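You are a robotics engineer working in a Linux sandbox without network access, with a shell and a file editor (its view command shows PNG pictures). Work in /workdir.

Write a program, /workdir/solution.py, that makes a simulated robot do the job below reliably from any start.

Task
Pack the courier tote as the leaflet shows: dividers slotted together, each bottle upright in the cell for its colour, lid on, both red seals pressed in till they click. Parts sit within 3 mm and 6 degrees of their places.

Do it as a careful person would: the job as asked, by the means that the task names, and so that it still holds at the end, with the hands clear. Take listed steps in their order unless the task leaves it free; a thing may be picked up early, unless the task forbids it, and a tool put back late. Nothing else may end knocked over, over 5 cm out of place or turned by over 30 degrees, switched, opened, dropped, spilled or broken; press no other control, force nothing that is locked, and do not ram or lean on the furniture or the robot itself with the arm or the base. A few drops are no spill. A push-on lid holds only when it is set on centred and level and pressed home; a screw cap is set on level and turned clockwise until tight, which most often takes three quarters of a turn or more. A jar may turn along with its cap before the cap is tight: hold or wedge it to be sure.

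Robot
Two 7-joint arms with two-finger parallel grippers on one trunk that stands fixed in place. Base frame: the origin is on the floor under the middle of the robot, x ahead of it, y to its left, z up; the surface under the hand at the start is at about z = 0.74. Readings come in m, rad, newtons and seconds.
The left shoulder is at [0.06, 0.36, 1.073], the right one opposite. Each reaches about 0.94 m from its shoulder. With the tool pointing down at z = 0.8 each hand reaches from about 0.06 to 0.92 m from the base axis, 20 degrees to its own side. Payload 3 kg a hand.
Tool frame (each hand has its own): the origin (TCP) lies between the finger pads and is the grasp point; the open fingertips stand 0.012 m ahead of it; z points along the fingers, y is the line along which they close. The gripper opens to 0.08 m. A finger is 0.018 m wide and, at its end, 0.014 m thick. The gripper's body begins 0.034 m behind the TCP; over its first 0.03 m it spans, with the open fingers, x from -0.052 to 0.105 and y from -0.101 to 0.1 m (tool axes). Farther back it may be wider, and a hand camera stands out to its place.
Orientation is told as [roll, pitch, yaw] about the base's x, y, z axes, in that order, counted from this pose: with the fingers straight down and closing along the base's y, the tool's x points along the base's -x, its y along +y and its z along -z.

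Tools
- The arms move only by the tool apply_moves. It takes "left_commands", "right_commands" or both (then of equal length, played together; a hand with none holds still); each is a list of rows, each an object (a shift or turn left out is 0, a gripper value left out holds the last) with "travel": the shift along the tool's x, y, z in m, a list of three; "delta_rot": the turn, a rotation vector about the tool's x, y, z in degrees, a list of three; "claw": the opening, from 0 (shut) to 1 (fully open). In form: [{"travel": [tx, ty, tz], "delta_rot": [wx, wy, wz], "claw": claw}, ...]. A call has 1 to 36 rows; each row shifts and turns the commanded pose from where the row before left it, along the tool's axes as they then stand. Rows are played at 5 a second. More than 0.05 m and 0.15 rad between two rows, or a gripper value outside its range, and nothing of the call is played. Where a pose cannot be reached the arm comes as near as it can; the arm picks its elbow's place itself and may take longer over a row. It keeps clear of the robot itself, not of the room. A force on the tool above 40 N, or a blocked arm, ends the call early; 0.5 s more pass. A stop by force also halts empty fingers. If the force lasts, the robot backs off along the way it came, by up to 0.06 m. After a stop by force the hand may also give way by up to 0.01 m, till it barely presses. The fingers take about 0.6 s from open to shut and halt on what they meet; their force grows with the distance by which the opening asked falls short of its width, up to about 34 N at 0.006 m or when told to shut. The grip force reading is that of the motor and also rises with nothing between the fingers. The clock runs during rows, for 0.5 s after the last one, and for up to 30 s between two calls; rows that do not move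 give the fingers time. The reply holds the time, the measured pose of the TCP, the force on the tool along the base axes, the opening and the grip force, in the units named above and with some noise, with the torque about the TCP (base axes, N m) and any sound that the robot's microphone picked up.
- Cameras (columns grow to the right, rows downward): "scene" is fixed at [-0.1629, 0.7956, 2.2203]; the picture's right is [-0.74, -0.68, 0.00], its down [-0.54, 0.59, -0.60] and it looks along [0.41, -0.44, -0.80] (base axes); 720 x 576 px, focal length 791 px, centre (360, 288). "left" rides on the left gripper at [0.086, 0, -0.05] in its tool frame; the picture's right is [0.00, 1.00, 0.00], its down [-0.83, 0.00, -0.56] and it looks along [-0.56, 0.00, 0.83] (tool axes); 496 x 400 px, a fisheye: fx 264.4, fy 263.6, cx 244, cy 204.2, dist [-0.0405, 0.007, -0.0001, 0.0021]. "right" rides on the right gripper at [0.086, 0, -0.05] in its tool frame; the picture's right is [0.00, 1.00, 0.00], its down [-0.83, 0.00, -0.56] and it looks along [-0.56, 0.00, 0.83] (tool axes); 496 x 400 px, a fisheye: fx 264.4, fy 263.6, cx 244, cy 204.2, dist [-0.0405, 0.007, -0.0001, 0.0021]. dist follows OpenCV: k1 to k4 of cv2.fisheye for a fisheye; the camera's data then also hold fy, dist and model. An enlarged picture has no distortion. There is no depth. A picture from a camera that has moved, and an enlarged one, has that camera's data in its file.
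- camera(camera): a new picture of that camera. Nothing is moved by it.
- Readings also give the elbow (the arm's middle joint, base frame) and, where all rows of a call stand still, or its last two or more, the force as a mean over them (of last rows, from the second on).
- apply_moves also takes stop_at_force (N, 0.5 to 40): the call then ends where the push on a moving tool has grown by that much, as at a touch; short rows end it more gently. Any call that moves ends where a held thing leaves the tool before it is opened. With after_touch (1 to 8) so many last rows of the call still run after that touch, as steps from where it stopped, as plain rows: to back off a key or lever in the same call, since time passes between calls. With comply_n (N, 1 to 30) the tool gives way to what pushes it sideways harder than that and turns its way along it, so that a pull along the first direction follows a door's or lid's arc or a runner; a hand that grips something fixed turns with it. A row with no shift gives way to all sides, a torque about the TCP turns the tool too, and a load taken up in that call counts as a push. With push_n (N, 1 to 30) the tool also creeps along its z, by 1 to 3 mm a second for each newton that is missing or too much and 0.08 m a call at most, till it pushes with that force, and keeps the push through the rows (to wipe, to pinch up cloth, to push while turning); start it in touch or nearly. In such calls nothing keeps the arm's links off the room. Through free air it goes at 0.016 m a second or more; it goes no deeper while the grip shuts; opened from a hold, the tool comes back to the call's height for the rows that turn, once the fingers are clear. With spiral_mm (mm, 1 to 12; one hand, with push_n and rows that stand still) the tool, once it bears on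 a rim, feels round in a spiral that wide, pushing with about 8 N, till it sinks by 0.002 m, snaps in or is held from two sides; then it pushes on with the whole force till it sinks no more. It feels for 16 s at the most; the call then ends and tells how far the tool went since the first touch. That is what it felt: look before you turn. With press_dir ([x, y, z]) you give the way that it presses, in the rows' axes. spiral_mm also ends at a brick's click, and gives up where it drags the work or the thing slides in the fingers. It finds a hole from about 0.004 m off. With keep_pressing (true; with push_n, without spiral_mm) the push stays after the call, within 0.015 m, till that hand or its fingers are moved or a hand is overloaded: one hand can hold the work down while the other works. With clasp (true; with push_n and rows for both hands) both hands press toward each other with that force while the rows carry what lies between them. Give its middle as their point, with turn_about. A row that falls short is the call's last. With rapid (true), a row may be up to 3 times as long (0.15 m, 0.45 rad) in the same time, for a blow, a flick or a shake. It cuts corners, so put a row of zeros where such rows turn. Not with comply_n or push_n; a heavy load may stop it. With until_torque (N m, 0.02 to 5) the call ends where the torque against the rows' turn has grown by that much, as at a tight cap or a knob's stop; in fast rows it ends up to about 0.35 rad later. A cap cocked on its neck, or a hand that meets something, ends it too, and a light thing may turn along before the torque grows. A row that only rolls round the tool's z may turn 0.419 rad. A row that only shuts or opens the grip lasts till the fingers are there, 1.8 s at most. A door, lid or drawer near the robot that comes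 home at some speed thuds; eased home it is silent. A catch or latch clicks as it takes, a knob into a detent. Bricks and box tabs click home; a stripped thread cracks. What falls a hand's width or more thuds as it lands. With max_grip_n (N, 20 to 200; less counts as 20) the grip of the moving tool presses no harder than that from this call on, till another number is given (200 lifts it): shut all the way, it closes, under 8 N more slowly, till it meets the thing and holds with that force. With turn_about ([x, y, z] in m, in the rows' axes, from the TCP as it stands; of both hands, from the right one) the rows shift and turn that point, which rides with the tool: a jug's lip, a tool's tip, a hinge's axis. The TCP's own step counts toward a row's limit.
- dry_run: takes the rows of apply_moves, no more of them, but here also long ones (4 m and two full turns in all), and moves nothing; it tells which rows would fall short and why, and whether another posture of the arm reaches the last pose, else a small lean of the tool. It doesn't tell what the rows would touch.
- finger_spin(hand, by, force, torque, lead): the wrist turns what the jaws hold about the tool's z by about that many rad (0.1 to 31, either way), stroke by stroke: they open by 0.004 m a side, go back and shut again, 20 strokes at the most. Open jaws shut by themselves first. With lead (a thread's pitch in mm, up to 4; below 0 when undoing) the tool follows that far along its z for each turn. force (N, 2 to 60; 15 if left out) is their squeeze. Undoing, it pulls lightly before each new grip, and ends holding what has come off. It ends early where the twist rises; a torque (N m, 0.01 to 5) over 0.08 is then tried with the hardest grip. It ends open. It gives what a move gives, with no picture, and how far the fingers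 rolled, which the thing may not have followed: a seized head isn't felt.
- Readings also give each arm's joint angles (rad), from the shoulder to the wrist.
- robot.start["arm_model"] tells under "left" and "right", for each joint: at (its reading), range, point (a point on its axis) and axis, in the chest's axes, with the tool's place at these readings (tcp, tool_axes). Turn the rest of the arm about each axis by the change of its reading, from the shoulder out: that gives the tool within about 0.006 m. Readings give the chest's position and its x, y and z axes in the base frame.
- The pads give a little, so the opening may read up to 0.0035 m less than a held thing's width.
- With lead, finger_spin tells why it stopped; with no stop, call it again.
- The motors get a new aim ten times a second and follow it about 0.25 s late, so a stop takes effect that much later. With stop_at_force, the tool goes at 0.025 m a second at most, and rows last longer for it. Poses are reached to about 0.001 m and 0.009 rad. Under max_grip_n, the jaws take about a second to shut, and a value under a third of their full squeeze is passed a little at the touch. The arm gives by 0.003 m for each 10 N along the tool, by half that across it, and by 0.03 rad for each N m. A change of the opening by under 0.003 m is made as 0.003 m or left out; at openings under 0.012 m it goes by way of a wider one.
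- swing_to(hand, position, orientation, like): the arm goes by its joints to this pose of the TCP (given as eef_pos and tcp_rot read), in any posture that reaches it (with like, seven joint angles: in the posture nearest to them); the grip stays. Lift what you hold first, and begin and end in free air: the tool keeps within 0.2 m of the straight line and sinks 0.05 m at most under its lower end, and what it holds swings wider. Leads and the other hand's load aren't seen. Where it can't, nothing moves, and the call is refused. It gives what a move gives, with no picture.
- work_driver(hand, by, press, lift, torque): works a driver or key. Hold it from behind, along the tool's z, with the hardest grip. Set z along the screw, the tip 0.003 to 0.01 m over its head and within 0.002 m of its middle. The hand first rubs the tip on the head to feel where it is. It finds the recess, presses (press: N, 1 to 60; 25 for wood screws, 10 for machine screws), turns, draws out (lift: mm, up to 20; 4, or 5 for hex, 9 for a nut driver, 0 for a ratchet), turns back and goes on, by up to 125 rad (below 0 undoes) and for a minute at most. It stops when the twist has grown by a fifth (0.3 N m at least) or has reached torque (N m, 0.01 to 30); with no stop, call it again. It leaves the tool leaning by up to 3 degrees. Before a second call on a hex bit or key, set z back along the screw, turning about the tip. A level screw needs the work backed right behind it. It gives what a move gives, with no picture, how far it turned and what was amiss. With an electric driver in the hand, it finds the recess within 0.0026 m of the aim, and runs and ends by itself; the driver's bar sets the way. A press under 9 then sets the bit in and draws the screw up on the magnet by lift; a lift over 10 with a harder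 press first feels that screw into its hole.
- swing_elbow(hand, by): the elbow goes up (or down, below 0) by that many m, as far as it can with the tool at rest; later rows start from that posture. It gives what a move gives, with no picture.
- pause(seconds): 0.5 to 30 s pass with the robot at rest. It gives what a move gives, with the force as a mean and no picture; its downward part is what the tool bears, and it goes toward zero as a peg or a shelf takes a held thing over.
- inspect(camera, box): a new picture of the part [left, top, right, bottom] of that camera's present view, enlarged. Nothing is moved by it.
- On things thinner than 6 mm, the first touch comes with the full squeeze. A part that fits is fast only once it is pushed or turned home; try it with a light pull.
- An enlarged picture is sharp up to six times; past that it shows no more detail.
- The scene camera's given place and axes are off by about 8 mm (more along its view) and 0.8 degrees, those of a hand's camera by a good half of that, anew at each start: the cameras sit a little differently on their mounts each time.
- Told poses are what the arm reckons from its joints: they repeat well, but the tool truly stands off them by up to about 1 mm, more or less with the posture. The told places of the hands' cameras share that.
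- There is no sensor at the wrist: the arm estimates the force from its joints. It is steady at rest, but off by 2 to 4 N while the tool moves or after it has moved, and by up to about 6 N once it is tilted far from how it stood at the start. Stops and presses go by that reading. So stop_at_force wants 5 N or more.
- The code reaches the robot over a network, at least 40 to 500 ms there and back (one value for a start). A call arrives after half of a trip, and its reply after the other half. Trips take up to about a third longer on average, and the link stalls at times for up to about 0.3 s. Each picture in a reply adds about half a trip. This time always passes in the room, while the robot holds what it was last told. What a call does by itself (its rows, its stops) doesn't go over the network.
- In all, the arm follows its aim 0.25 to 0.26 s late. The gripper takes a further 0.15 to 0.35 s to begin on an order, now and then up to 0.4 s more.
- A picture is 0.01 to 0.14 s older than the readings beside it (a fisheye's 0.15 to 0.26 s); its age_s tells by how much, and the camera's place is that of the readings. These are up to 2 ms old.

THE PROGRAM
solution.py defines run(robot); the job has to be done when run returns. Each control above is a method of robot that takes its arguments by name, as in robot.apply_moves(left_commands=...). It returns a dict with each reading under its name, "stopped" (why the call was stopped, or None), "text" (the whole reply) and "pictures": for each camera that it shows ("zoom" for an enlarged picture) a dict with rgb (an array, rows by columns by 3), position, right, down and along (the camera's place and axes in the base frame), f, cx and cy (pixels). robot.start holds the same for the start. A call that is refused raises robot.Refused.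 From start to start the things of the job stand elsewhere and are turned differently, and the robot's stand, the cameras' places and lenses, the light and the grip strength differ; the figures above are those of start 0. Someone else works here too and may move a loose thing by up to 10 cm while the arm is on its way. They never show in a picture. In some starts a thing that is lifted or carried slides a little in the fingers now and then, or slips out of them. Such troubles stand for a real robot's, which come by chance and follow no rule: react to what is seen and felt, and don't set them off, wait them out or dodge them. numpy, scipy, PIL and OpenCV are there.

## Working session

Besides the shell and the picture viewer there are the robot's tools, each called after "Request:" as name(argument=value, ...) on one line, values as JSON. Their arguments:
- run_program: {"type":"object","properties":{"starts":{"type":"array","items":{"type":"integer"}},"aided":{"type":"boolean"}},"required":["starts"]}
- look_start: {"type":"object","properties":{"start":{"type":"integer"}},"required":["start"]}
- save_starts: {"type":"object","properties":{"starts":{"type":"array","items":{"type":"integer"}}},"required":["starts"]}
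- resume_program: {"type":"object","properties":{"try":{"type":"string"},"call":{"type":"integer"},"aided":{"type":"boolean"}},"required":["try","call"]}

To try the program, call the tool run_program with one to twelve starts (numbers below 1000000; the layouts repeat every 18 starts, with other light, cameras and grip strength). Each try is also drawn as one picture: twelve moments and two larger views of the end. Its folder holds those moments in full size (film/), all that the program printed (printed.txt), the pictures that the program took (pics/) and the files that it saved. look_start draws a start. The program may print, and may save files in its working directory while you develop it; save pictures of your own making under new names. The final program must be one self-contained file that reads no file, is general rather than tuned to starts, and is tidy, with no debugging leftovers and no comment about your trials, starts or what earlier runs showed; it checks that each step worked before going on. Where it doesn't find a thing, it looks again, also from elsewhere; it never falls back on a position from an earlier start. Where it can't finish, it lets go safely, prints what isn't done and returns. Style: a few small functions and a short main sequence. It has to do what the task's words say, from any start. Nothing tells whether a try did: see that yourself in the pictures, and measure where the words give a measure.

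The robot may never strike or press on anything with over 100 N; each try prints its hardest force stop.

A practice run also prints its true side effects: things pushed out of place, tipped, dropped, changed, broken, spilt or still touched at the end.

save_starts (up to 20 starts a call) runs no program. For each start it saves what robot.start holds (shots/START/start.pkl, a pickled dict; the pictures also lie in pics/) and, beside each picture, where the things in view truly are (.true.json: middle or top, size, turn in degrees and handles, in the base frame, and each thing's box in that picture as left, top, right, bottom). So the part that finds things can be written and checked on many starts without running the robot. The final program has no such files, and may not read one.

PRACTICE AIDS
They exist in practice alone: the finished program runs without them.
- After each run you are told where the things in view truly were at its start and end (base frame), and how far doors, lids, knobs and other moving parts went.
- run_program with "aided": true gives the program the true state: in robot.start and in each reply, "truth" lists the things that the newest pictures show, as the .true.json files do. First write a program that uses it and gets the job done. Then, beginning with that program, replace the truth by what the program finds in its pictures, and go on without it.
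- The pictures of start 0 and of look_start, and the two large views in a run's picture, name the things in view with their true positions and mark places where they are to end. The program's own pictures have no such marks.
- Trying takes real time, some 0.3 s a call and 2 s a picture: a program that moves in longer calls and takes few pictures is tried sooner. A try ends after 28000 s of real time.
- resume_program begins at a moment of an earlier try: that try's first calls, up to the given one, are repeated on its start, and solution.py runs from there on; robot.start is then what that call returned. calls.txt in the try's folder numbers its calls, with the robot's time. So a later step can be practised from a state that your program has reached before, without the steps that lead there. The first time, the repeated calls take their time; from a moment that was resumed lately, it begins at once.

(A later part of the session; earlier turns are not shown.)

```bash
cd /workdir && cat src/c_arm.py src/d_bench.py
```

```text
# ------------------------------------------------------------------ the arms

class Trouble(Exception):
    """A step did not go as planned."""


@dataclass
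class Pose:
    """Where a TCP is. At yaw 0 the camera is on the robot's side; a positive pitch raises it."""
    at: np.ndarray
    yaw: float = 0.0
    pitch: float = 0.0
    roll: float = 0.0

    @staticmethod
    def of(tool):
        roll, pitch, yaw = Rotation.from_matrix((tool @ DOWN)[:3, :3]).as_euler("xyz", degrees=True)
        return Pose(tool[:3, 3].copy(), yaw, pitch, roll)

    def tool(self):
        return frame(self.at, self.yaw, self.pitch, self.roll) @ DOWN

    def up(self, by):
        return Pose(self.at + np.array([0, 0, by]), self.yaw, self.pitch, self.roll)

    def at_least(self, height):
        return self.up(max(0.0, height - self.at[2]))

    def numbers(self):
        return np.r_[self.at, self.yaw, self.pitch, self.roll]


def rows_through(poses, step, turn=8.0):
    """Rows that lead along straight lines from the first pose through the others."""
    rows, last = [], poses[0].tool()
    for a, b in zip(poses, poses[1:]):
        change = b.numbers() - a.numbers()
        count = np.ceil(max(np.linalg.norm(change[:3]) / step, np.linalg.norm(change[3:]) / turn))
        for share in np.arange(1, count + 1) / max(count, 1):
            numbers = a.numbers() + share * change
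            tool = Pose(numbers[:3], *numbers[3:]).tool()
            delta, last = np.linalg.inv(last) @ tool, tool
            rows.append({"travel": delta[:3, 3].tolist(),
                         "delta_rot": Rotation.from_matrix(delta[:3, :3]).as_rotvec(degrees=True).tolist()})
    return rows


def via_cruise(start, goal):
    return [start.at_least(CRUISE), goal.at_least(CRUISE), goal]


class Arm:
    CAMERA = mm(86, 0, -50)
    UPPER_ARM, FOREARM, STRETCH, YAW_RANGE = 0.327, 0.393, (0.22, 0.714), 148

    def __init__(self, robot, name):
        self.robot, self.name, self.reading = robot, name, robot.start
        self.side = 1 if name == "left" else -1
        self.shoulder = np.add(robot.start["arm_model"][name]["point"][0], robot.start["chest position"])
        self.mount, self.wood = np.zeros(6), None
        self.other, self.parked, self.still = None, False, True

    def read(self, what):
        return self.reading[f"{self.name}_{what}"]

    def opening(self):
        return self.read("gripper_width")

    def pose(self):
        roll, pitch, yaw = np.degrees(self.read("tcp_rot"))
        return self.unwound(Pose(np.array(self.read("eef_pos")), yaw, pitch, roll))

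    def tool(self):
        return self.pose().tool()

    def wrist(self, pose):
        """The wrist's centre at that pose, the two ends of its housing and a point of the forearm."""
        along = pose.tool()[:3, 2]
        flange = pose.at - 0.207 * along
        inward = np.cross(along, np.cross(self.shoulder - flange, along))
        inward /= np.linalg.norm(inward)
        centre, across = flange + 0.088 * inward, 0.075 * np.cross(along, inward)
        return np.array([centre, centre + across, centre - across, centre + 0.12 * (self.shoulder - centre)])

    def stretch(self, pose):
        return np.linalg.norm(self.wrist(pose)[0] - self.shoulder)

    def bend(self, pose):
        """The sine of the angle by which the hand is bent down from the forearm's line, with the elbow up."""
        span = self.wrist(pose)[0] - self.shoulder
        length = np.linalg.norm(span)
        corner = (length ** 2 + self.FOREARM ** 2 - self.UPPER_ARM ** 2) / (2 * length * self.FOREARM)
        slope = np.degrees(np.arccos(min(corner, 1.0)) - np.arcsin(span[2] / length)) + 12
        return -pose.tool()[:3, 2] @ frame(yaw=heading(span), pitch=slope)[:3, 2]

    def middle_yaw(self, at):
        """The yaw at which the last joint is half way between its stops."""
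        return heading(at - self.shoulder) - 45 * self.side

    def unwound(self, pose):
        middle = self.middle_yaw(pose.at)
        return Pose(pose.at, middle + wrap(pose.yaw - middle), pose.pitch, pose.roll)

    def reaches(self, pose):
        return (self.STRETCH[0] < self.stretch(pose) < self.STRETCH[1] and self.bend(pose) > -0.4
                and abs(pose.yaw - self.middle_yaw(pose.at)) < self.YAW_RANGE
                and np.linalg.norm((self.wrist(pose)[0] - self.other.shoulder)[:2]) > 0.25)

    def strain(self, pose):
        """Grows as the pose nears the bounds of what the arm can do."""
        stretch, twist = self.stretch(pose), abs(pose.yaw - self.middle_yaw(pose.at))
        return (max(0.0, stretch - 0.66, 0.36 - stretch) / 0.05 + max(0.0, twist - 60) / 200
                + max(0.0, 0.15 - self.bend(pose)) * 1.5)

    def wound_up(self):
        return (np.abs(self.read("joint angles")[0:5:2]) > (1.9, 1.9, 2.3)).any()

    def can_follow(self, poses):
        self.other.park()
        rows = rows_through([self.pose()] + poses, 0.4, 40)
        try:
            text = self.robot.dry_run(**{f"{self.name}_commands": rows or [{}]})["text"]
        except self.robot.Refused:
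            return False
        return "would fall short" not in text

    def play(self, rows, **options):
        """Plays the rows; tells whether something stopped them."""
        self.parked = self.still = False
        for first in range(0, len(rows), 36):
            self.reading = self.robot.apply_moves(**{f"{self.name}_commands": rows[first:first + 36]},
                                                  **options)
            if "left the tool" in (self.reading["stopped"] or ""):
                raise Trouble("the part slipped out of the fingers")
            if self.reading["stopped"]:
                return True
        return False

    def move(self, *poses, step=45 * MM, opening=None, **options):
        """Moves through the poses; tells whether something stopped it."""
        rows = rows_through([self.pose(), *poses], step) + [{}]
        if opening is not None:
            rows[0] = dict(rows[0], claw=min(1.0, opening / 0.08))
        return self.play(rows, **options)

    def feel(self, goal, force=7.0, step=5 * MM):
        """Moves toward the goal until it touches something; tells whether it did."""
        touched = self.move(goal, step=step, stop_at_force=force)
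        if "out of reach" in self.reading["text"] and np.linalg.norm(self.pose().at - goal.at) > 2 * MM:
            raise Trouble(f"the {self.name} arm fell short")
        return touched

    def swing(self, goal):
        """Goes to the goal by the joints, into a posture like the one that the arm began in."""
        self.parked = self.still = False
        self.reading = self.robot.swing_to(hand=self.name, position=goal.at.tolist(),
                                           orientation=np.radians([goal.roll, goal.pitch, wrap(goal.yaw)]).tolist(),
                                           like=self.robot.start[f"{self.name}_joint angles"])
        note('swung', self.name, self.read("joint angles"))

    def misses(self, goal):
        return np.linalg.norm(self.pose().at - goal.at) > 0.02

    def travel(self, goal):
        """Goes to the goal over everything that stands on the table; starts afresh if it falls short."""
        self.other.park()
        stopped = self.move(*via_cruise(self.pose(), goal))
        note('joints', self.name, np.round(self.read("joint angles"), 1).tolist())
        if not stopped and self.misses(goal):
            self.park()
            self.swing(goal.at_least(TABLE + 0.27))
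            stopped = self.move(goal)
        if stopped or self.misses(goal):
            raise Trouble(f"the {self.name} arm did not get to its place")

    def park(self):
        aside = Pose(np.array([0.40, 0.6 * self.side, TABLE + 0.3]))
        if not self.parked and not self.move(*via_cruise(self.pose(), aside)) and self.wound_up():
            self.swing(aside)
        self.parked = True

    def grip(self, opening):
        self.play([{"claw": min(1.0, opening / 0.08)}])

    def look(self, points=None, margin=15 * MM):
        """A picture of everything, or an enlarged one of those points."""
        if not self.still:
            self.reading, self.still = self.robot.pause(seconds=0.6), True
        if points is None:
            return View(self.robot.camera(camera=self.name)["pictures"][self.name], self)
        local = apply(np.linalg.inv(self.tool() @ frame(self.CAMERA, 90) @ frame(roll=-34.2)), points)
        radius = np.hypot(local[:, 0], local[:, 1]) + 1e-9
        lens = self.robot.start["pictures"][self.name]
        pixels = local[:, :2] * (0.98 * lens["f"] * np.arctan2(radius, local[:, 2]) / radius)[:, None]
        pad = lens["f"] * margin / np.linalg.norm(local, axis=1).min()
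        size = np.array(lens["rgb"].shape[1::-1])
        low = np.clip(pixels.min(0) + [lens["cx"], lens["cy"]] - pad, 0, size - 40)
        high = np.clip(pixels.max(0) + [lens["cx"], lens["cy"]] + pad, low + 40, size)
        reply = self.robot.inspect(camera=self.name, box=[*map(float, low), *map(float, high)])
        return View(reply["pictures"]["zoom"], self)

    def viewpoint(self, target, yaw, height, pitch=0.0, off_axis=10):
        """A pose from which the camera, that high over the target, sees it so many degrees above its axis."""
        leans = sorted(range(-40, 41, 5), key=lambda lean: abs(lean - pitch))
        for way, lean in product(yaw + np.array([0, 30, -30, 60, -60, 90, -90]), leans):
            ahead = height * np.tan(np.radians(34 - off_axis - lean))
            camera = apply(frame(target, way), [-ahead, 0, height])
            pose = self.unwound(Pose(camera - apply(frame(yaw=way, pitch=lean) @ DOWN, self.CAMERA), way, lean))
            if self.reaches(pose) and 0.26 < self.stretch(pose) < 0.69 and self.bend(pose) > 0.1:
                return pose
        return None

# ------------------------------------------------------------------ what stands where

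SURVEY = {"right": [(0.52, -0.3), (0.78, -0.3), (0.52, -0.02)], "left": [(0.52, 0.3), (0.78, 0.34), (0.76, 0.06)]}
AROUND_TOTE = mm((0, 70, 0), (140, 0, 0), (0, -70, 0), (-140, 0, 0))
OVER_TOTE = mm(*product(range(-130, 131, 5), range(-70, 71, 5), range(RIM - 2, 160, 5)))
MAP_STEP = 4 * MM
MAP_X, MAP_Y = np.meshgrid(*[np.arange(low, high, MAP_STEP) for low, high in WORK_AREA])


@lru_cache
def hand_points(opening):
    """Points on the hand's skin (tool frame), and the margin that each stands for."""
    points, margins = [], []
    for k, piece in enumerate(hand_pieces(opening)):
        low, high, step = piece.min(0), piece.max(0), (4 if k < 6 else 9) * MM
        cloud = np.array(list(product(*[np.linspace(a, b, int((b - a) / step) + 2) for a, b in zip(low, high)])))
        points.append(cloud[(np.isclose(cloud, low) | np.isclose(cloud, high)).any(1)])
        margins.append(np.full(len(points[-1]), 0 if k < 6 else 3 * MM))
    return np.vstack(points), np.concatenate(margins)


def columns(thing):
    """Each solid piece of the thing as its top and the half-planes that bound its plan."""
    for piece in thing.shape.solid or thing.shape.pieces:
        points = apply(thing.pose, piece)
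        yield points[:, 2].max(), ConvexHull(points[:, :2]).equations


def gaps(thing, points):
    """How far those points lie outside the thing's plan."""
    return np.min([(points[:, :2] @ sides[:, :2].T + sides[:, 2]).max(1) for _, sides in columns(thing)], axis=0)


def racked(rack, slot):
    shape = LONG_DIVIDER if slot == RACK_SLOTS[0] else SHORT_DIVIDER
    return Thing(shape, rack.pose @ frame(mm(slot, 0, RACK_FLOOR), 90))


class Bench:
    """What is known about the table and the parts on it."""

    def __init__(self, robot):
        self.left, self.right = self.arms = Arm(robot, "left"), Arm(robot, "right")
        self.left.other, self.right.other = self.right, self.left
        self.tote, self.loose, self.slots = None, [], list(RACK_SLOTS)
        self.seats = []             # the packed parts, posed in the tote's frame
        self.plan = None            # the plan that was chosen last
        self.held = None            # the plan for the part that is in a hand
        self.failures = []          # the arms and poses at which plans went wrong
        self.calibrated = self.surveyed = False
        self.back, self.room = np.full(len(MAP_Y), WORK_AREA[0][1]), None

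    def of(self, *shapes):
        return [thing for thing in self.loose if thing.shape in shapes]

    def packed(self, *shapes):
        return [replace(part, pose=self.tote.pose @ part.pose) for part in self.seats
                if part.shape in shapes or not shapes]

    def pack(self, shape, seat):
        self.seats.append(Thing(shape, seat))
        at = self.packed()[-1].at
        self.loose = [thing for thing in self.loose if np.linalg.norm(thing.at - at) > 0.02]

    def note_failure(self):
        plan, self.plan, self.surveyed = self.plan, None, False
        if plan and (plan is not self.held or plan.holds()):
            self.failures.append((plan.arm, plan.pose(plan.goal if plan is self.held else plan.start)))

    def failures_at(self, arm, pose):
        changes = [pose.numbers() - where.numbers() for who, where in self.failures if who is arm]
        return sum(np.linalg.norm(change[:3]) < 0.02 and np.linalg.norm(change[3:]) < 20 for change in changes)

    def arm_over(self, at):
        """The arm that is best placed to work straight down on that point, and its pose there."""
        options = [(arm, Pose(at, arm.middle_yaw(at) + 45 * arm.side)) for arm in self.arms]
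        return min(options, key=lambda o: max(o[0].stretch(o[1]), 0.66) + 0.02 * o[0].parked)

    def survey(self, yaw):
        views, zooms = self.overview(yaw)
        self.find_tote(views)
        if not self.calibrated:
            self.calibrate(views)
        self.take_stock(views)
        self.map_table(views)
        haunts = [(shape, lift) for lift in (0, RIM - LID_LIP + LID_TOP, 20) for shape in (SEAL, UPENDED)]
        self.search([[zoom] for zoom in zooms], 2, haunts, sure=0.7)
        self.surveyed = True

    def overview(self, yaw):
        """Views from over each part of the table, and enlarged ones of whatever might be a seal."""
        views, zooms, spotted = [], [], []
        for arm in self.arms[::-1]:
            poses = [arm.viewpoint(np.array([x, y, TABLE]), yaw * arm.side, 0.4, 10) for x, y in SURVEY[arm.name]]
            if self.seats:
                poses.append(arm.viewpoint(self.tote.at, yaw * arm.side, 0.36, 0, 26))
                poses += [arm.viewpoint(at, heading(self.tote.at - at) + yaw, 0.3, 15, 5)
                          for at in apply(self.tote.pose, AROUND_TOTE) if at[1] * arm.side > 0]
            for pose in filter(None, poses):
                arm.travel(pose)
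                if arm.opening() < 0.07:
                    arm.grip(0.08)
                views.append(arm.look())
                zooms += [arm.look([spot], 35 * MM) for spot in self.red_spots(views[-1], spotted)]
        return views, zooms

    @staticmethod
    def red_spots(view, spotted):
        """The view's red patches, each only as long as it hasn't been enlarged from two sides."""
        for spot in spots(view, SEAL):
            if np.linalg.norm(view.local(spot)) < 0.6 and sum(np.linalg.norm(spot - s) < 0.03 for s in spotted) < 2:
                spotted.append(spot)
                yield spot

    def find_tote(self, views):
        """Finds the tote, by its lid once that is on; its x axis points to the left at first and keeps its sense."""
        if not self.calibrated:
            found = [tote for view in views for tote in detect([view], TOTE, spread=(0.03, 0.03, 0.01, 0, 0, 0.3))]
        elif self.packed(LID):
            found = detect(views, LID, lift=RIM - LID_LIP)
        else:
            found = detect(views, TOTE) + [fit(replace(self.tote), views)]
        best = max(found, key=lambda thing: thing.seen, default=None)
        if best is None or best.seen < SURE:
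            raise Trouble("the tote is not to be seen")
        former = self.tote.yaw if self.calibrated else 90
        self.tote = Thing(TOTE, frame([*best.at[:2], TABLE], former + wrap(2 * (best.yaw - former)) / 2))

    def calibrate(self, views):
        """Finds, by the tote, how each camera sits on its hand."""
        top = self.tote.at + mm(0, 0, RIM)
        for arm in self.arms[::-1]:
            arm.mount, close = np.zeros(6), []
            for turn, height, pitch in ((100, 0.23, 0), (35, 0.3, 15), (-35, 0.2, 0), (-100, 0.25, 0), (0, 0.22, -20)):
                pose = arm.viewpoint(top, arm.middle_yaw(top) + turn * arm.side, height, pitch)
                if pose:
                    arm.travel(pose)
                    close.append(arm.look(self.tote.corners()))
            fit(self.tote, close, calibrate=True)
            fit(self.tote, close + [view for view in views if view.arm is arm], 4 * MM, calibrate=True)
            if min(match_edges(view, self.tote, 1.5 * MM)[1] for view in close) < SURE:
                raise Trouble("the views of the tote do not agree")
        self.calibrated = True

    def search(self, groups, count, level, askew=(), sure=SURE):
        """Lists the loose parts of a kind that there are so many of, from groups of views that are read together.

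        Both level and askew tell how such a part may rest, as a shape and a height (mm), the likeliest first.
        """
        known, found = [thing for thing in self.packed() + self.loose if thing.shape.name == level[0][0].name], []
        for haunts, spread in ((level, ON_TABLE), (askew, ASKEW)):
            for shape, lift in haunts:
                if len(found) + len(known) < count:
                    found += [thing for views in groups for thing in detect(views, shape, count, lift, spread)
                              if thing.seen > sure and self.possible(thing, found + known)]
                    found = distinct(found, 0.03)
        self.loose += found[:count - len(known)]

    def possible(self, thing, others):
        """Whether the thing is none of those others, nor a picture on a leaflet, nor inside the rack."""
        middle = thing.middle
        return (all(gaps(thing, other.middle[None])[0] > 8 * MM for other in others)
                and all(gaps(rack, middle[None])[0] > 0 or middle[2] > TABLE + 0.02 for rack in self.of(RACK))
                and middle[0] < np.interp(middle[1], MAP_Y[:, 0], self.back) + 0.02)

    def in_tote(self, thing):
        return (np.abs(apply(np.linalg.inv(self.tote.pose), thing.middle)[:2]) < mm(101, 51)).all()

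    def take_stock(self, views):
        """Lists the larger parts that are still to be packed, also those that have fallen somewhere."""
        self.loose = []
        self.search([views], 1, [(RACK, 0)])
        self.loose += [racked(rack, slot) for rack in self.of(RACK) for slot in self.slots]
        self.search([views], 1, [(LID, 0)], [(LID, lift) for lift in (10, 95, 50)])
        for colour, bottle in BOTTLES.items():
            space, packed = apply(self.tote.pose, OVER_TOTE), self.packed(bottle)
            if self.seats and len(packed) < 2:
                self.loose += tumbled(views, colour, space[gaps(packed[0], space) > -4 * MM] if packed else space)
            self.search([views], 2, [(bottle, 0), (FALLEN[colour], 0), (CAPS[colour], 0)],
                        [(FALLEN[colour], 15), (FALLEN[colour], 40), (bottle, 25)])
            for thing in self.of(bottle, CAPS[colour]):
                raised = thing.shape is bottle and fit(replace(thing, spread=UNTURNED), views, 6 * MM)
                if raised and raised.at[2] > TABLE + 7 * MM:
                    thing.pose = raised.pose
                else:
                    thing.shape, thing.at[2] = bottle, TABLE + FLOOR * MM * self.in_tote(thing)

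    def map_table(self, views):
        """Maps the leaflets' foot line, and the distance to anything unknown."""
        table = np.dstack([MAP_X, MAP_Y, np.full(MAP_X.shape, TABLE)])
        known = np.uint8(np.any([view.sample(view.mask("wood"), table) > 0.9 for view in views], axis=0))
        for thing in self.loose + [self.tote]:
            cells = (thing.corners()[:, :2] - [MAP_X[0, 0], MAP_Y[0, 0]]) / MAP_STEP
            plan = cv2.fillConvexPoly(np.zeros_like(known), cv2.convexHull(np.int32(cells)), 1)
            known |= cv2.dilate(plan, np.ones((5, 5)))
        hidden = cv2.blur(np.float32(known == 0), (26, 1), anchor=(0, 0)) > 0.9
        self.back = minimum_filter1d(np.where(hidden & (MAP_X > 0.7), MAP_X, WORK_AREA[0][1]).min(1), 9)
        self.room = cv2.distanceTransform(known, cv2.DIST_L2, 3) * MAP_STEP

    def room_at(self, points, without=None):
        """How far those points of the table are from anything that stands on it."""
        cells = (points[:, :2] - [MAP_X[0, 0], MAP_Y[0, 0]]) / MAP_STEP
        return np.min([map_coordinates(self.room, cells.T[::-1], order=0)]
                      + [gaps(thing, points) for thing in self.loose + [self.tote] if thing is not without], axis=0)

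    def free_places(self):
        """Places on the table with nothing around them, the roomiest first."""
        x, y = MAP_X[::12, ::12].ravel(), MAP_Y[::12, ::12].ravel()
        room = self.room_at(np.c_[x, y])
        rating = np.minimum(room, 0.15) - 0.25 * np.hypot(x - 0.55, y)
        return [np.array([x[k], y[k], TABLE]) for k in np.argsort(-rating) if room[k] > 0.06 and x[k] > 0.38]

    def clearance(self, arm, pose, hand, obstacles):
        """How far the hand at that pose, and on its way down to it, stays from everything."""
        points = np.vstack([apply(pose.tool(), hand[0]), arm.wrist(pose)])
        margins = np.r_[hand[1], [57 * MM] * 4]
        heights = points[:, 2] - margins
        if heights.min() < TABLE + 0.9 * MM:
            return -1.0
        leaning = np.interp(points[:, 1], MAP_Y[:, 0], self.back) + 0.6 * (heights - TABLE)
        least = (leaning - points[:, 0] - margins).min()
        for top, sides in obstacles:
            low = heights < top + 0.9 * MM
            if low.any():
                least = min(least, ((points[low, :2] @ sides[:, :2].T + sides[:, 2]).max(1) - margins[low]).min())
        return least


# ------------------------------------------------------------------ choosing a grasp

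@dataclass(eq=False)
class Hold:
    """A way to hold a part: the tool in the part's frame, and the openings that go with it."""
    tool: np.ndarray
    width: float
    spare: float                # added to the width on the way to the part
    slack: float                # added to it to let go
    cost: float = 0.0


@dataclass
class Plan:
    arm: Arm
    thing: Thing
    hold: Hold
    start: np.ndarray           # the part's pose, or one that looks the same
    goal: np.ndarray
    score: float
    guide: Thing = None         # what the part stands in, and is found by

    def pose(self, part):
        return self.arm.unwound(Pose.of(part @ self.hold.tool))

    def holds(self):
        return 0.6 * self.hold.width - MM < self.arm.opening() < self.hold.width + 4 * MM


def alike(pose, symmetry):
    return [pose @ frame(yaw=yaw) for yaw in range(0, 360, symmetry or 15)]


def standing(thing, pose):
    """The poses in which the thing would rest just as in that one."""
    return alike(pose, thing.shape.symmetry) if abs(pose[2, 2]) > 0.9 else [pose]


def best_pose(bench, arm, hold, parts, hand, obstacles, enough):
    """Of those poses of a part, the one at which the arm has most room and ease, with its score."""
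    rated = []
    for part in parts:
        pose = arm.unwound(Pose.of(part @ hold.tool))
        if arm.reaches(pose) and arm.reaches(pose.at_least(CRUISE)):
            room = bench.clearance(arm, pose, hand, obstacles)
            cost = arm.strain(pose) + bench.failures_at(arm, pose) ** 2
            if room > 0.15 * enough:
                rated.append((2 * np.sqrt(min(room / enough, 1.0)) + 10 * min(room, 0.02) - cost, part))
    return max(rated, key=lambda pair: pair[0], default=None)


def plans(bench, thing, holds, goals, enough=12 * MM):
    """The ways to bring the thing to one of the goals, best first."""
    others = [other for other in bench.loose + bench.packed() + [bench.tote] if other is not thing]
    obstacles = [column for other in others for column in columns(other)]
    starts = standing(thing, thing.pose)
    if thing.shape in FALLEN.values() and thing.spread is ASKEW:
        starts = [thing.pose @ frame(yaw=roll) for roll in (0, 10, -10, 20, -20)]
    found = []
    for hold in holds:
        hands = hand_points(hold.width + hold.spare), hand_points(hold.width + hold.slack)
        for arm in bench.arms:
            start = best_pose(bench, arm, hold, starts, hands[0], obstacles, max(enough, hold.spare - 2 * MM))
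            goal = start and best_pose(bench, arm, hold, goals, hands[1], obstacles, enough)
            if goal:
                found.append(Plan(arm, thing, hold, start[1], goal[1], start[0] + goal[0] - hold.cost - 0.3 * arm.parked))
    return sorted(found, key=lambda plan: -plan.score)


def holding(at, yaw=0.0, pitch=0.0, shift=(0, 0, 0)):
    """The tool in a part's frame, turned about that point and then shifted along its own axes (mm)."""
    return Pose(mm(*at), yaw, pitch).tool() @ frame(mm(*shift))


def pinching(height, yaw, pitch):
    """The tool with its pads over a part's middle and their lowest corner that high (mm)."""
    half = 9 * (np.cos(np.radians(pitch)) + abs(np.sin(np.radians(pitch))))
    return holding((0, 0, height + half), yaw, pitch, (0, 0, -3))


DIVIDER_HOLDS = [Hold(holding((0, 0, DIVIDER_HEIGHT - 3)), 3 * MM, 18 * MM, 12 * MM)]
BOTTLE_HOLDS = [Hold(holding((0, 0, BOTTLE_HEIGHT - 6), 0, pitch, (off, 0, -8)), 22 * MM, 14 * MM, 2 * MM,
                     abs(pitch) / 20 + abs(off) / 15) for pitch in (0, -10, 10, -18, 20) for off in (0, -5, 5)]
CELL_HOLDS = [replace(hold, spare=4 * MM) for hold in BOTTLE_HOLDS]
FALLEN_HOLDS = [Hold(np.linalg.inv(FALLEN["pink"].rest) @ holding((-36, 0, 19), 180, pitch, (0, 0, -3)), 22 * MM,
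                     spare * MM, 10 * MM, abs(pitch - 45) / 20 - spare / 30) for pitch in (35, 45, 55) for spare in (6, 14)]
FALLEN_LIFTS = [Hold(np.linalg.inv(FALLEN["pink"].rest) @ holding((middle, 0, 19), yaw + skew, pitch, (0, 0, -back)),
                     (width + abs(skew) / 2.5) * MM, spare * MM, 8 * MM, (abs(pitch) + abs(skew) - spare + 4 * back - 12) / 30)
                for middle, width, back in ((0, 38, 3), (25, 38, 3), (-35, 22, 3), (-37, 22, 8)) for yaw in (0, 180)
                for pitch in (-20, 0, 20, 40) for skew, spare in ((0, 5), (0, 14), (-22, 6), (22, 6))]
LID_HOLDS = [Hold(pinching(LID_TOP + 2, yaw, pitch), width * MM, 10 * MM, 10 * MM, abs(pitch) / 25 + yaw / 200)
             for yaw, width in ((0, 14), (90, 70)) for pitch in (-12, -6, 0, 4, 8, 12, 18, 23, 27, 32)]
SEAL_HOLDS = [Hold(np.linalg.inv(SEAL.rest) @ pinching(1.5, 180, pitch), 16 * MM, 12 * MM, 10 * MM,
                   abs(pitch - 42) / 15) for pitch in (36, 42)]
UPENDED_LIFTS = [Hold(np.linalg.inv(UPENDED.rest) @ pinching(2.5, 0, pitch), 16 * MM, 12 * MM, 10 * MM)
                 for pitch in (42, 20, 0, -18)]
SEAL_LIFTS = [Hold(np.linalg.inv(SEAL.rest) @ frame(mm(middle, 0, 0)) @ pinching(1.5, yaw + skew, pitch),
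                   width * MM, 12 * MM, 10 * MM, abs(pitch) / 30 + abs(skew) / 30 + middle / 10)
              for yaws, middle, width, skews in (((0, 180), 0, 16, (0, -15, 15)), ((0, 180), 0, 22, (-30, 30, -45, 45)),
                                                 ((90, 270), 10, 36, (0, -15, 15)))
              for yaw in yaws for skew in skews for pitch in (-18, -9, 0, 15, 30, 42)]
```

```bash
cd /workdir && cat src/e_steps.py
```

```text
# ------------------------------------------------------------------ picking and placing

def measure(thing, views, sure=SURE):
    """Finds the thing again in close views; returns the motion from where it was thought to be."""
    again = fit(replace(thing, spread=ON_TABLE), views, 8 * MM)
    note('measure', thing, again)
    if (min(match_edges(view, again, 3 * MM)[1] for view in views) < sure
            or np.linalg.norm(again.middle - thing.middle) > 0.03):
        raise Trouble(f"the {thing.shape.name} is not where it was")
    change = again.pose @ np.linalg.inv(thing.pose)
    thing.pose = again.pose
    return change


def examine(arm, thing, like):
    """A close view of the whole thing, with the hand held much like that."""
    corners = thing.corners()
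    top = np.r_[thing.middle[:2], thing.top]
    height = max(0.15 + 0.3 * np.ptp(corners, axis=0).max(), CRUISE - 0.02 - top[2])
    pose = arm.viewpoint(top, like.yaw, height, like.pitch)
    if pose is None:
        raise Trouble(f"the {arm.name} camera can't get close enough")
    if arm.wound_up():
        arm.park()
    arm.travel(pose)
    return arm.look(corners)


def choose(bench, things, holds, goals, enough=12 * MM):
    """The best plan for any of those things that its arm can follow."""
    options = [plan for thing in things for plan in plans(bench, thing, holds, goals, enough)]
    for plan in sorted(options, key=lambda plan: -plan.score)[:8]:
        start, goal = plan.pose(plan.start), plan.pose(plan.goal)
        note('plan', plan, start, goal)
        if plan.arm.can_follow(via_cruise(plan.arm.pose(), start) + via_cruise(start, goal)):
            bench.plan = plan
            return plan
    return None


def arrange(bench, things, holds, goals, enough=12 * MM, lifts=None):
    """A plan for one of the things; if there is no fair one, one of them is first set down at a better place."""
    if not things:
        raise Trouble("the part is not to be seen")
    plan = choose(bench, [thing for thing in things if thing.spread is not ASKEW], holds, goals, enough)
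    for thing in things:
        if plan is None or plan.score < 0.5:
            places = (frame(at, yaw) @ thing.shape.rest for at in bench.free_places()[:12]
                      for yaw in range(0, 360 if thing.shape.symmetry else 1, 45))
            good = islice((place for place in places if any(
                plan.score > 2.5 for plan in plans(bench, replace(thing, pose=place), holds, goals, enough))), 12)
            aside = choose(bench, [thing], lifts or holds, [pose for place in good for pose in standing(thing, place)])
            if aside:
                pick(bench, aside)
                set_down(bench, aside)
                plan = choose(bench, [thing], holds, goals, enough)
    if plan is None and lifts and not pull_tote(bench, things[0]) and things[0].shape.symmetry:
        shove(bench, things[0])
    if plan is None:
        raise Trouble(f"no hand can bring the {things[0].shape.name} to its place")
    return plan


def pull_tote(bench, thing):
    """Draws the tote away from a thing that lies close by it; tells whether there was any use in that."""
    ground = apply(bench.tote.pose, mm(*product(np.linspace(-101, 101, 21), np.linspace(-51, 51, 11), [0])))
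    shifts = [apply(frame(yaw=yaw), [length, 0, 0]) for length in np.arange(0.04, 0.13, 0.02) for yaw in range(0, 360, 10)]
    free = [shift for shift in shifts if all(bench.room_at(ground + share * shift, bench.tote).min() > 0.01 * share
                                             for share in (0.25, 0.5, 0.75, 1))]
    shift = max(free, key=lambda shift: min(gaps(thing, ground + shift).min(), 0.07), default=np.zeros(3))
    if not gaps(thing, ground).min() < min(0.05, gaps(thing, ground + shift).min() - 0.02):
        return False
    at, opening = (mm(0, 0, RIM + 17), 26 * MM) if bench.packed(LID) else (mm(0, 49.75, RIM - 1), 14 * MM)
    arm, _ = bench.arm_over(bench.tote.at + mm(0, 0, RIM))
    pose = min((arm.unwound(Pose(apply(side, at), heading(side[:3, 0]))) for side in alike(bench.tote.pose, 180)),
               key=arm.strain)
    arm.travel(pose.up(0.06))
    arm.grip(opening)
    if not arm.feel(pose):
        arm.grip(0)
        arm.feel(replace(arm.pose(), at=pose.at + shift), force=20)
        note('pulled', shift, arm.pose().at - pose.at, arm.opening(), arm.read('wrist_force'))
        arm.grip(opening)
    return True


def shove(bench, thing):
    """Pushes a lying thing with the shut fingers toward where there is more room to take hold of it."""
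    middle, radius = np.r_[thing.middle[:2], TABLE], thing.shape.rest[2, 3]
    ways = [apply(frame(yaw=yaw), [1, 0, 0]) for yaw in range(0, 360, 15)]
    rooms = [bench.room_at(middle + np.outer([0.05, 0.1], way), thing) for way in ways]
    for way, room in sorted(zip(ways, rooms), key=lambda pair: -pair[1].sum()):
        line = middle - np.outer(np.arange(0, 0.1, 2 * MM), way)
        behind = np.linalg.inv(thing.pose) @ frame(line[np.argmax(gaps(thing, line) > 0.02)], heading(way))
        holds = [Hold(behind @ pinching(radius / MM / 2, yaw, pitch), 0, 0, 0, abs(pitch) / 30)
                 for yaw in range(0, 360, 30) for pitch in (-25, -12, 0, 12, 25, 40)]
        plan = room.min() > radius and choose(bench, [thing], holds, [frame(0.1 * way) @ thing.pose])
        if plan:
            plan.arm.travel(plan.pose(plan.start).up(0.12))
            plan.arm.grip(0)
            if not plan.arm.feel(plan.pose(plan.start)):
                plan.arm.feel(plan.pose(plan.goal))
            note('shoved', plan.arm.pose().at - plan.pose(plan.goal).at)
            return


def grasp(bench, plan, guide=None):
    """Takes hold of the planned thing, which may be found by a guide that it stands in."""
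    arm, hold, thing = plan.arm, plan.hold, plan.thing
    sure = 0.3 if thing.spread is ASKEW else SURE       # what lies askew is partly hidden by what it leans on
    views = [examine(arm, guide or thing, plan.pose(plan.start))]
    plan.start = measure(guide or thing, views, sure) @ plan.start
    arm.move(plan.pose(plan.start).up(0.07), opening=hold.width + hold.spare)
    blocked = arm.feel(plan.pose(plan.start).up(28 * MM), step=10 * MM)
    if not blocked and not guide:
        plan.start = measure(thing, views + [arm.look(thing.corners())], sure) @ plan.start
    if blocked or arm.feel(plan.pose(plan.start).up(8 * MM)) or arm.feel(plan.pose(plan.start)):
        raise Trouble(f"the hand met something on its way to the {thing.shape.name}")
    arm.grip(0)
    if not plan.holds():
        arm.grip(hold.width + hold.spare)
        raise Trouble(f"the fingers missed the {thing.shape.name}")
    off = np.linalg.inv(plan.start @ hold.tool) @ arm.tool()    # the pads centre the thing along their y
    plan.hold = replace(hold, tool=hold.tool @ frame(off[:3, 3] * [1, 0, 1], pitch=np.degrees(off[0, 2])))
    bench.loose.remove(thing)
    bench.held, plan.guide = plan, guide
    note('gripped', plan)


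def pick(bench, plan, guide=None):
    grasp(bench, plan, guide)
    arm = plan.arm
    if arm.feel(arm.pose().up(18 * MM), force=15) or arm.move(arm.pose().at_least(CRUISE)):
        raise Trouble(f"the {plan.thing.shape.name} is caught")


def bring(plan, height, into=None):
    """Carries what is held over its place, and looks again at what it is to go into."""
    arm = plan.arm
    arm.travel(plan.pose(plan.goal).up(height))
    if into:
        view = arm.look(into.corners())
        view.hide(arm.tool() @ np.linalg.inv(plan.hold.tool), plan.thing.shape.pieces)
        plan.goal = measure(into, [view]) @ plan.goal
    note('brought', plan)


def lower(plan, stages):
    """Goes down in stages (mm over the goal), setting the hand right at each; returns how high it ended."""
    arm, goal = plan.arm, plan.pose(plan.goal)
    for height in stages:
        if not plan.holds():
            raise Trouble("the part slipped out of the fingers")
        if arm.feel(goal.up(height * MM), step=(5 if height > 2 else 1.5) * MM):
            break
    note('lowered', arm, goal)
    return arm.pose().at[2] - goal.at[2]


def let_go(bench, plan):
    arm = plan.arm
    arm.grip(plan.hold.width + plan.hold.slack)
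    plan.thing.pose, plan.thing.spread, bench.held = plan.goal, ON_TABLE, None
    bench.loose.append(plan.thing)
    if arm.feel(arm.pose().up(22 * MM)):
        raise Trouble("the hand caught on something")


def set_down(bench, plan, into=None):
    bring(plan, 0.125 if into else 0.05, into)
    lower(plan, (25, 4, -1))
    let_go(bench, plan)


def put_back(bench):
    """Returns what a hand still holds to where it was taken from."""
    plan = bench.held
    if plan and plan.holds():
        plan.goal = plan.start
        set_down(bench, plan, plan.guide)
    bench.held = None


def put_aside(bench):
    """Sets what a hand still holds on a free part of the table."""
    for at in bench.free_places()[:1] if bench.held else ():
        bench.held.start[:2, 3], bench.held.guide = at[:2], None
        put_back(bench)


def touch(bench, top, over=5 * MM):
    """Sets the shut fingers lightly on a point; returns the arm, and how much higher they came to rest."""
    arm, goal = bench.arm_over(top + mm(0, 0, 12))
    arm.travel(goal.up(over + 0.04))
    arm.grip(0)
    if not arm.feel(goal.up(over)):
        arm.feel(goal.up(-5 * MM), 8, 1.5 * MM)
    note('pressed', arm, goal)
    return arm, arm.pose().at[2] - goal.at[2]


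def push(arm, force):
    """Presses on with that force; tells whether something clicked."""
    arm.play([{}] * 4, push_n=force)
    note('pushed', force, arm.pose().at, arm.read('wrist_force'))
    return any(sound in arm.reading["text"] for sound in ("snap", "click"))


# ------------------------------------------------------------------ the job

def pack_divider(bench, slot, x):
    shape, yaw, short = (LONG_DIVIDER, 0, 8) if slot == RACK_SLOTS[0] else (SHORT_DIVIDER, 90, 17)
    seat = frame(mm(x, 0, FLOOR), yaw)
    if slot in bench.slots:
        if not bench.of(RACK):
            raise Trouble("the rack is not to be seen")
        rack = bench.of(RACK)[0]
        divider = min(bench.of(shape), key=lambda thing: np.linalg.norm(thing.at - racked(rack, slot).at))
        divider.pose = racked(rack, slot).pose
        plan = choose(bench, [divider], DIVIDER_HOLDS, alike(bench.tote.pose @ seat @ frame(mm(0, 0, short)), 180))
        if plan is None:
            raise Trouble("no hand can bring the divider to the tote")
        pick(bench, plan, rack)
        bring(plan, 0.125, bench.tote)
        if lower(plan, (102 - short, 82 - short, 67 - short, 6, 0)) > 6 * MM:
            raise Trouble("the divider did not go in")
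        bench.slots.remove(slot)
        let_go(bench, plan)
    if abs(touch(bench, apply(bench.tote.pose @ seat, mm(0, 0, DIVIDER_HEIGHT)), 18 * MM)[1]) > 2.5 * MM:
        raise Trouble("the divider does not sit at its height")
    bench.pack(shape, seat)


def stand_up(bench, bottles):
    """Sets one of those bottles upright on a free part of the table."""
    goals = [pose for at in bench.free_places()[:8] for pose in alike(frame(at), 30)]
    if any(bottle.shape in BOTTLES.values() for bottle in bottles):
        plan = arrange(bench, bottles, BOTTLE_HOLDS, goals, 4 * MM)
    else:
        plan = arrange(bench, bottles, FALLEN_HOLDS, goals, lifts=FALLEN_LIFTS)
    pick(bench, plan)
    set_down(bench, plan)
    plan.thing.shape = BOTTLES[plan.thing.shape.colour]


def off_centre(bench, bottle, seat):
    """The shift that would bring a bottle in the tote to its seat."""
    arm, pose = bench.arm_over(bench.tote.at + mm(0, 0, RIM))
    view = examine(arm, bench.tote, pose)
    cap = Thing(CAPS[bottle.shape.colour], measure(bench.tote, [view]) @ bottle.pose)
    measure(cap, [view], 0.75)
    bottle.pose = cap.pose
    note('off_centre', np.round(1000 * ((bench.tote.pose @ seat)[:3, 3] - bottle.at), 1))
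    return (bench.tote.pose @ seat)[:3, 3] - bottle.at


def rock(bench, bottle, way):
    """Tips a bottle against the wall that it stands too near for the fingers, so that its foot slides off it."""
    arm, _ = bench.arm_over(bench.tote.at + mm(0, 0, RIM))
    at = bottle.at + mm(0, 0, BOTTLE_HEIGHT - 1) - 23 * MM * way
    pose = min((arm.unwound(Pose(at, heading(way) + turn)) for turn in (0, 180)), key=arm.strain)
    arm.travel(pose.up(0.04))
    arm.grip(0)
    if not arm.feel(pose):
        arm.feel(replace(pose, at=at + 7.5 * MM * way + mm(0, 0, 6)), step=1.5 * MM)
        note('rocked', 1000 * (arm.pose().at - at), arm.read('wrist_force'))
        arm.feel(pose.up(10 * MM), step=1.5 * MM)


def centre(bench, bottle, seat):
    """Shifts a bottle to the middle of its cell."""
    for _ in range(5):
        shift = off_centre(bench, bottle, seat)
        off = np.linalg.norm(shift)
        plan = off > 2 * MM and choose(bench, [bottle], CELL_HOLDS, alike(bottle.pose, 0), 4 * MM)
        if plan:
            grasp(bench, plan, bench.tote)
            plan.goal = frame(shift) @ plan.start
            plan.arm.feel(plan.arm.pose().up(3 * MM))
            lower(plan, (3, -3))
            let_go(bench, plan)
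        elif off > 2.4 * MM:
            rock(bench, bottle, -shift / off)
        else:
            return
    raise Trouble(f"the {bottle.shape.name} does not stay in the middle of its cell")


def next_cell(bench):
    """The first empty cell; but one whose bottle lies hemmed in waits until the others are out of the way."""
    empty = [(colour, seat) for colour, seat in CELLS if not any(part.pose is seat for part in bench.seats)]
    for colour, seat in empty:
        lifts = (plan for bottle in bench.of(FALLEN[colour]) for plan in plans(bench, bottle, FALLEN_LIFTS, [bottle.pose]))
        if bench.of(BOTTLES[colour]) or any(plan.score > 3.5 for plan in lifts):
            return colour, seat
    return empty[0]


def pack_bottle(bench):
    for bottle in bench.of(*BOTTLES.values(), *FALLEN.values()):
        if bottle.top > TABLE + (RIM - 2) * MM:
            stand_up(bench, [bottle])
    colour, seat = next_cell(bench)
    note('cell', colour, seat[:2, 3])
    if not bench.of(BOTTLES[colour]):
        stand_up(bench, bench.of(FALLEN[colour]))
    bottle = next(filter(bench.in_tote, bench.of(BOTTLES[colour])), None)
    if bottle is None or np.linalg.norm(off_centre(bench, bottle, seat)) > 0.02:
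        things, holds = ([bottle], CELL_HOLDS) if bottle else (bench.of(BOTTLES[colour]), BOTTLE_HOLDS)
        plan = arrange(bench, things, holds, alike(bench.tote.pose @ seat, 0), 4 * MM)
        pick(bench, plan, bottle and bench.tote)
        bring(plan, 0.115, bench.tote)
        if lower(plan, (100, 65, 26, 12, 3, -3)) > 12 * MM:
            raise Trouble("the bottle did not go in")
        let_go(bench, plan)
        bottle = plan.thing
    centre(bench, bottle, seat)
    bench.pack(bottle.shape, seat)


def check_cells(bench):
    """Looks at each packed bottle once more, and packs it anew if it has been shifted since."""
    for part in [part for part in bench.seats if part.shape in BOTTLES.values()]:
        bottle = replace(part, pose=bench.tote.pose @ part.pose)
        if np.linalg.norm(off_centre(bench, bottle, part.pose)) > 2.4 * MM:
            bench.seats.remove(part)
            bench.loose.append(bottle)
            pack_bottle(bench)
    while len(bench.packed(*BOTTLES.values())) < len(CELLS):
        pack_bottle(bench)


def close_lid(bench):
    seat = frame(mm(0, 0, RIM - LID_LIP))
    plan = arrange(bench, bench.of(LID), LID_HOLDS, alike(bench.tote.pose @ seat, 180))
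    plan.goal = measure(bench.tote, [examine(plan.arm, bench.tote, plan.pose(plan.goal))]) @ plan.goal
    pick(bench, plan)
    bring(plan, 0.05)
    if not -2 * MM < lower(plan, (25, 10, 3, -4)) < 14 * MM:
        raise Trouble("the lid did not come to lie on the tote")
    let_go(bench, plan)
    handle = apply(plan.goal, mm(0, 0, HANDLE_TOP))
    arm, _ = touch(bench, handle, 10 * MM)
    push(arm, 15)
    if abs(arm.pose().at[2] - 12 * MM - handle[2]) > 2 * MM:
        raise Trouble("the lid is not seated")
    bench.pack(LID, seat)


def find_lid(bench, arm, yaw):
    """Measures the closed tote by its lid; returns the view and the motion from where it was thought to be."""
    lid = bench.packed(LID)[0]
    view = examine(arm, lid, Pose(lid.at, yaw))
    change = measure(lid, [view])
    bench.tote.pose = change @ bench.tote.pose
    return view, change


def allow_for_slide(plan):
    """Looks at the seal in the hand, and shifts its goal if it has slid across its pin."""
    arm, held = plan.arm, plan.arm.tool() @ np.linalg.inv(plan.hold.tool)
    tries = [Thing(replace(SEAL, colour="glossy red"), frame(mm(0, 0, -sunk)) @ held, spread=UNTURNED)
             for sunk in (0, 3, 6, 9)]
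    view = arm.look(tries[1].corners(), 10 * MM)
    seal = max((fit(guess, [view], 4 * MM) for guess in tries), key=lambda thing: thing.seen)
    ahead = apply(frame(yaw=arm.pose().yaw), [1, 0, 0])
    slide = (seal.at - held[:3, 3]) @ ahead
    note('slide', np.round(slide * 1000, 1), np.round((seal.at - held[:3, 3]) * 1000, 1), seal.seen)
    if seal.seen < 0.8:
        raise Trouble("the seal has turned in the fingers")
    if abs(slide) > 2.2 * MM:
        plan.goal = frame(-slide * ahead) @ plan.goal


def lay_down(bench, seals):
    """Tilts a seal that stands on its head so far that it topples onto its side."""
    goals = [frame(at + mm(0, 0, 11), yaw, 120) for at in bench.free_places()[:8] for yaw in range(0, 360, 45)]
    plan = arrange(bench, seals, UPENDED_LIFTS[:1], goals, lifts=UPENDED_LIFTS)
    pick(bench, plan)
    set_down(bench, plan)


def insert_seal(bench, seat):
    if bench.of(UPENDED):
        lay_down(bench, bench.of(UPENDED))
        bench.survey(0)
    goals = alike(bench.tote.pose @ seat @ frame(mm(0, 0, 8)), 0)
    plan = arrange(bench, bench.of(SEAL), SEAL_HOLDS, goals, 6 * MM, SEAL_LIFTS)
    arm = plan.arm
    plan.goal = find_lid(bench, arm, plan.pose(plan.goal).yaw)[1] @ plan.goal
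    pick(bench, plan)
    bring(plan, 0.04)
    allow_for_slide(plan)
    if lower(plan, (26, 15, 0)) > 6 * MM:
        raise Trouble("the seal did not go in")
    let_go(bench, plan)


def press_seal(bench, x):
    seat = frame(mm(x, 0, RIM - LID_LIP + LID_TOP + 8))
    for inserted in (False, True):
        arm, pose = bench.arm_over(bench.tote.at + mm(0, 0, RIM))
        view, _ = find_lid(bench, arm, pose.yaw)
        head = apply(bench.tote.pose @ seat, mm(0, 0, 8))
        if view.sample(view.mask("glossy red"), head[None, None]) > 0.5:
            break
        if inserted:
            raise Trouble("the seal is not in its hole")
        insert_seal(bench, seat)
    arm, height = touch(bench, head, 14 * MM)
    if height < -3 * MM or not any(push(arm, force) for force in (22, 26, 30)):
        raise Trouble("the seal did not click")
    bench.pack(SEAL, seat)


def steps():
    """The leaflet's steps in their order, each as its name, its function and its arguments."""
    for slot, x in zip(RACK_SLOTS, (0, -PITCH, 0, PITCH)):
        yield "divider", pack_divider, (slot, x)
    for _ in CELLS:
        yield "bottle", pack_bottle, ()
    yield "check of the cells", check_cells, ()
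    yield "lid", close_lid, ()
    for x in (HOLE_X, -HOLE_X):
        yield "seal", press_seal, (x,)


def persist(bench, step, arguments, troubles):
    """Does a step; after each mishap the hands are freed and the table is surveyed anew, from another side."""
    for yaw in (0, 0, 30, -30, 15, -15) * 2:
        try:
            if not bench.surveyed:
                put_back(bench)
                bench.survey(yaw)
                note('stock', [(t.shape.name, np.round(t.middle, 3).tolist(), round(float(t.seen), 2)) for t in bench.loose])
            note('step', step.__name__, arguments)
            step(bench, *arguments)
            return True
        except troubles as trouble:
            print(f"Starting this step over: {trouble}.")
            note('NOTE', trouble)
            note('trouble', bench)
            bench.note_failure()
    return False


def run(robot):
    bench, todo, troubles = Bench(robot), list(steps()), (Trouble, robot.Refused)
    while todo and persist(bench, *todo[0][1:], troubles):
        todo.pop(0)
    for finish in (lambda: put_back(bench), lambda: put_aside(bench), bench.left.park, bench.right.park):
        with suppress(*troubles):
            finish()
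    print("Not done: " + ", ".join(name for name, *_ in todo) if todo else "The tote is packed and sealed.")
```

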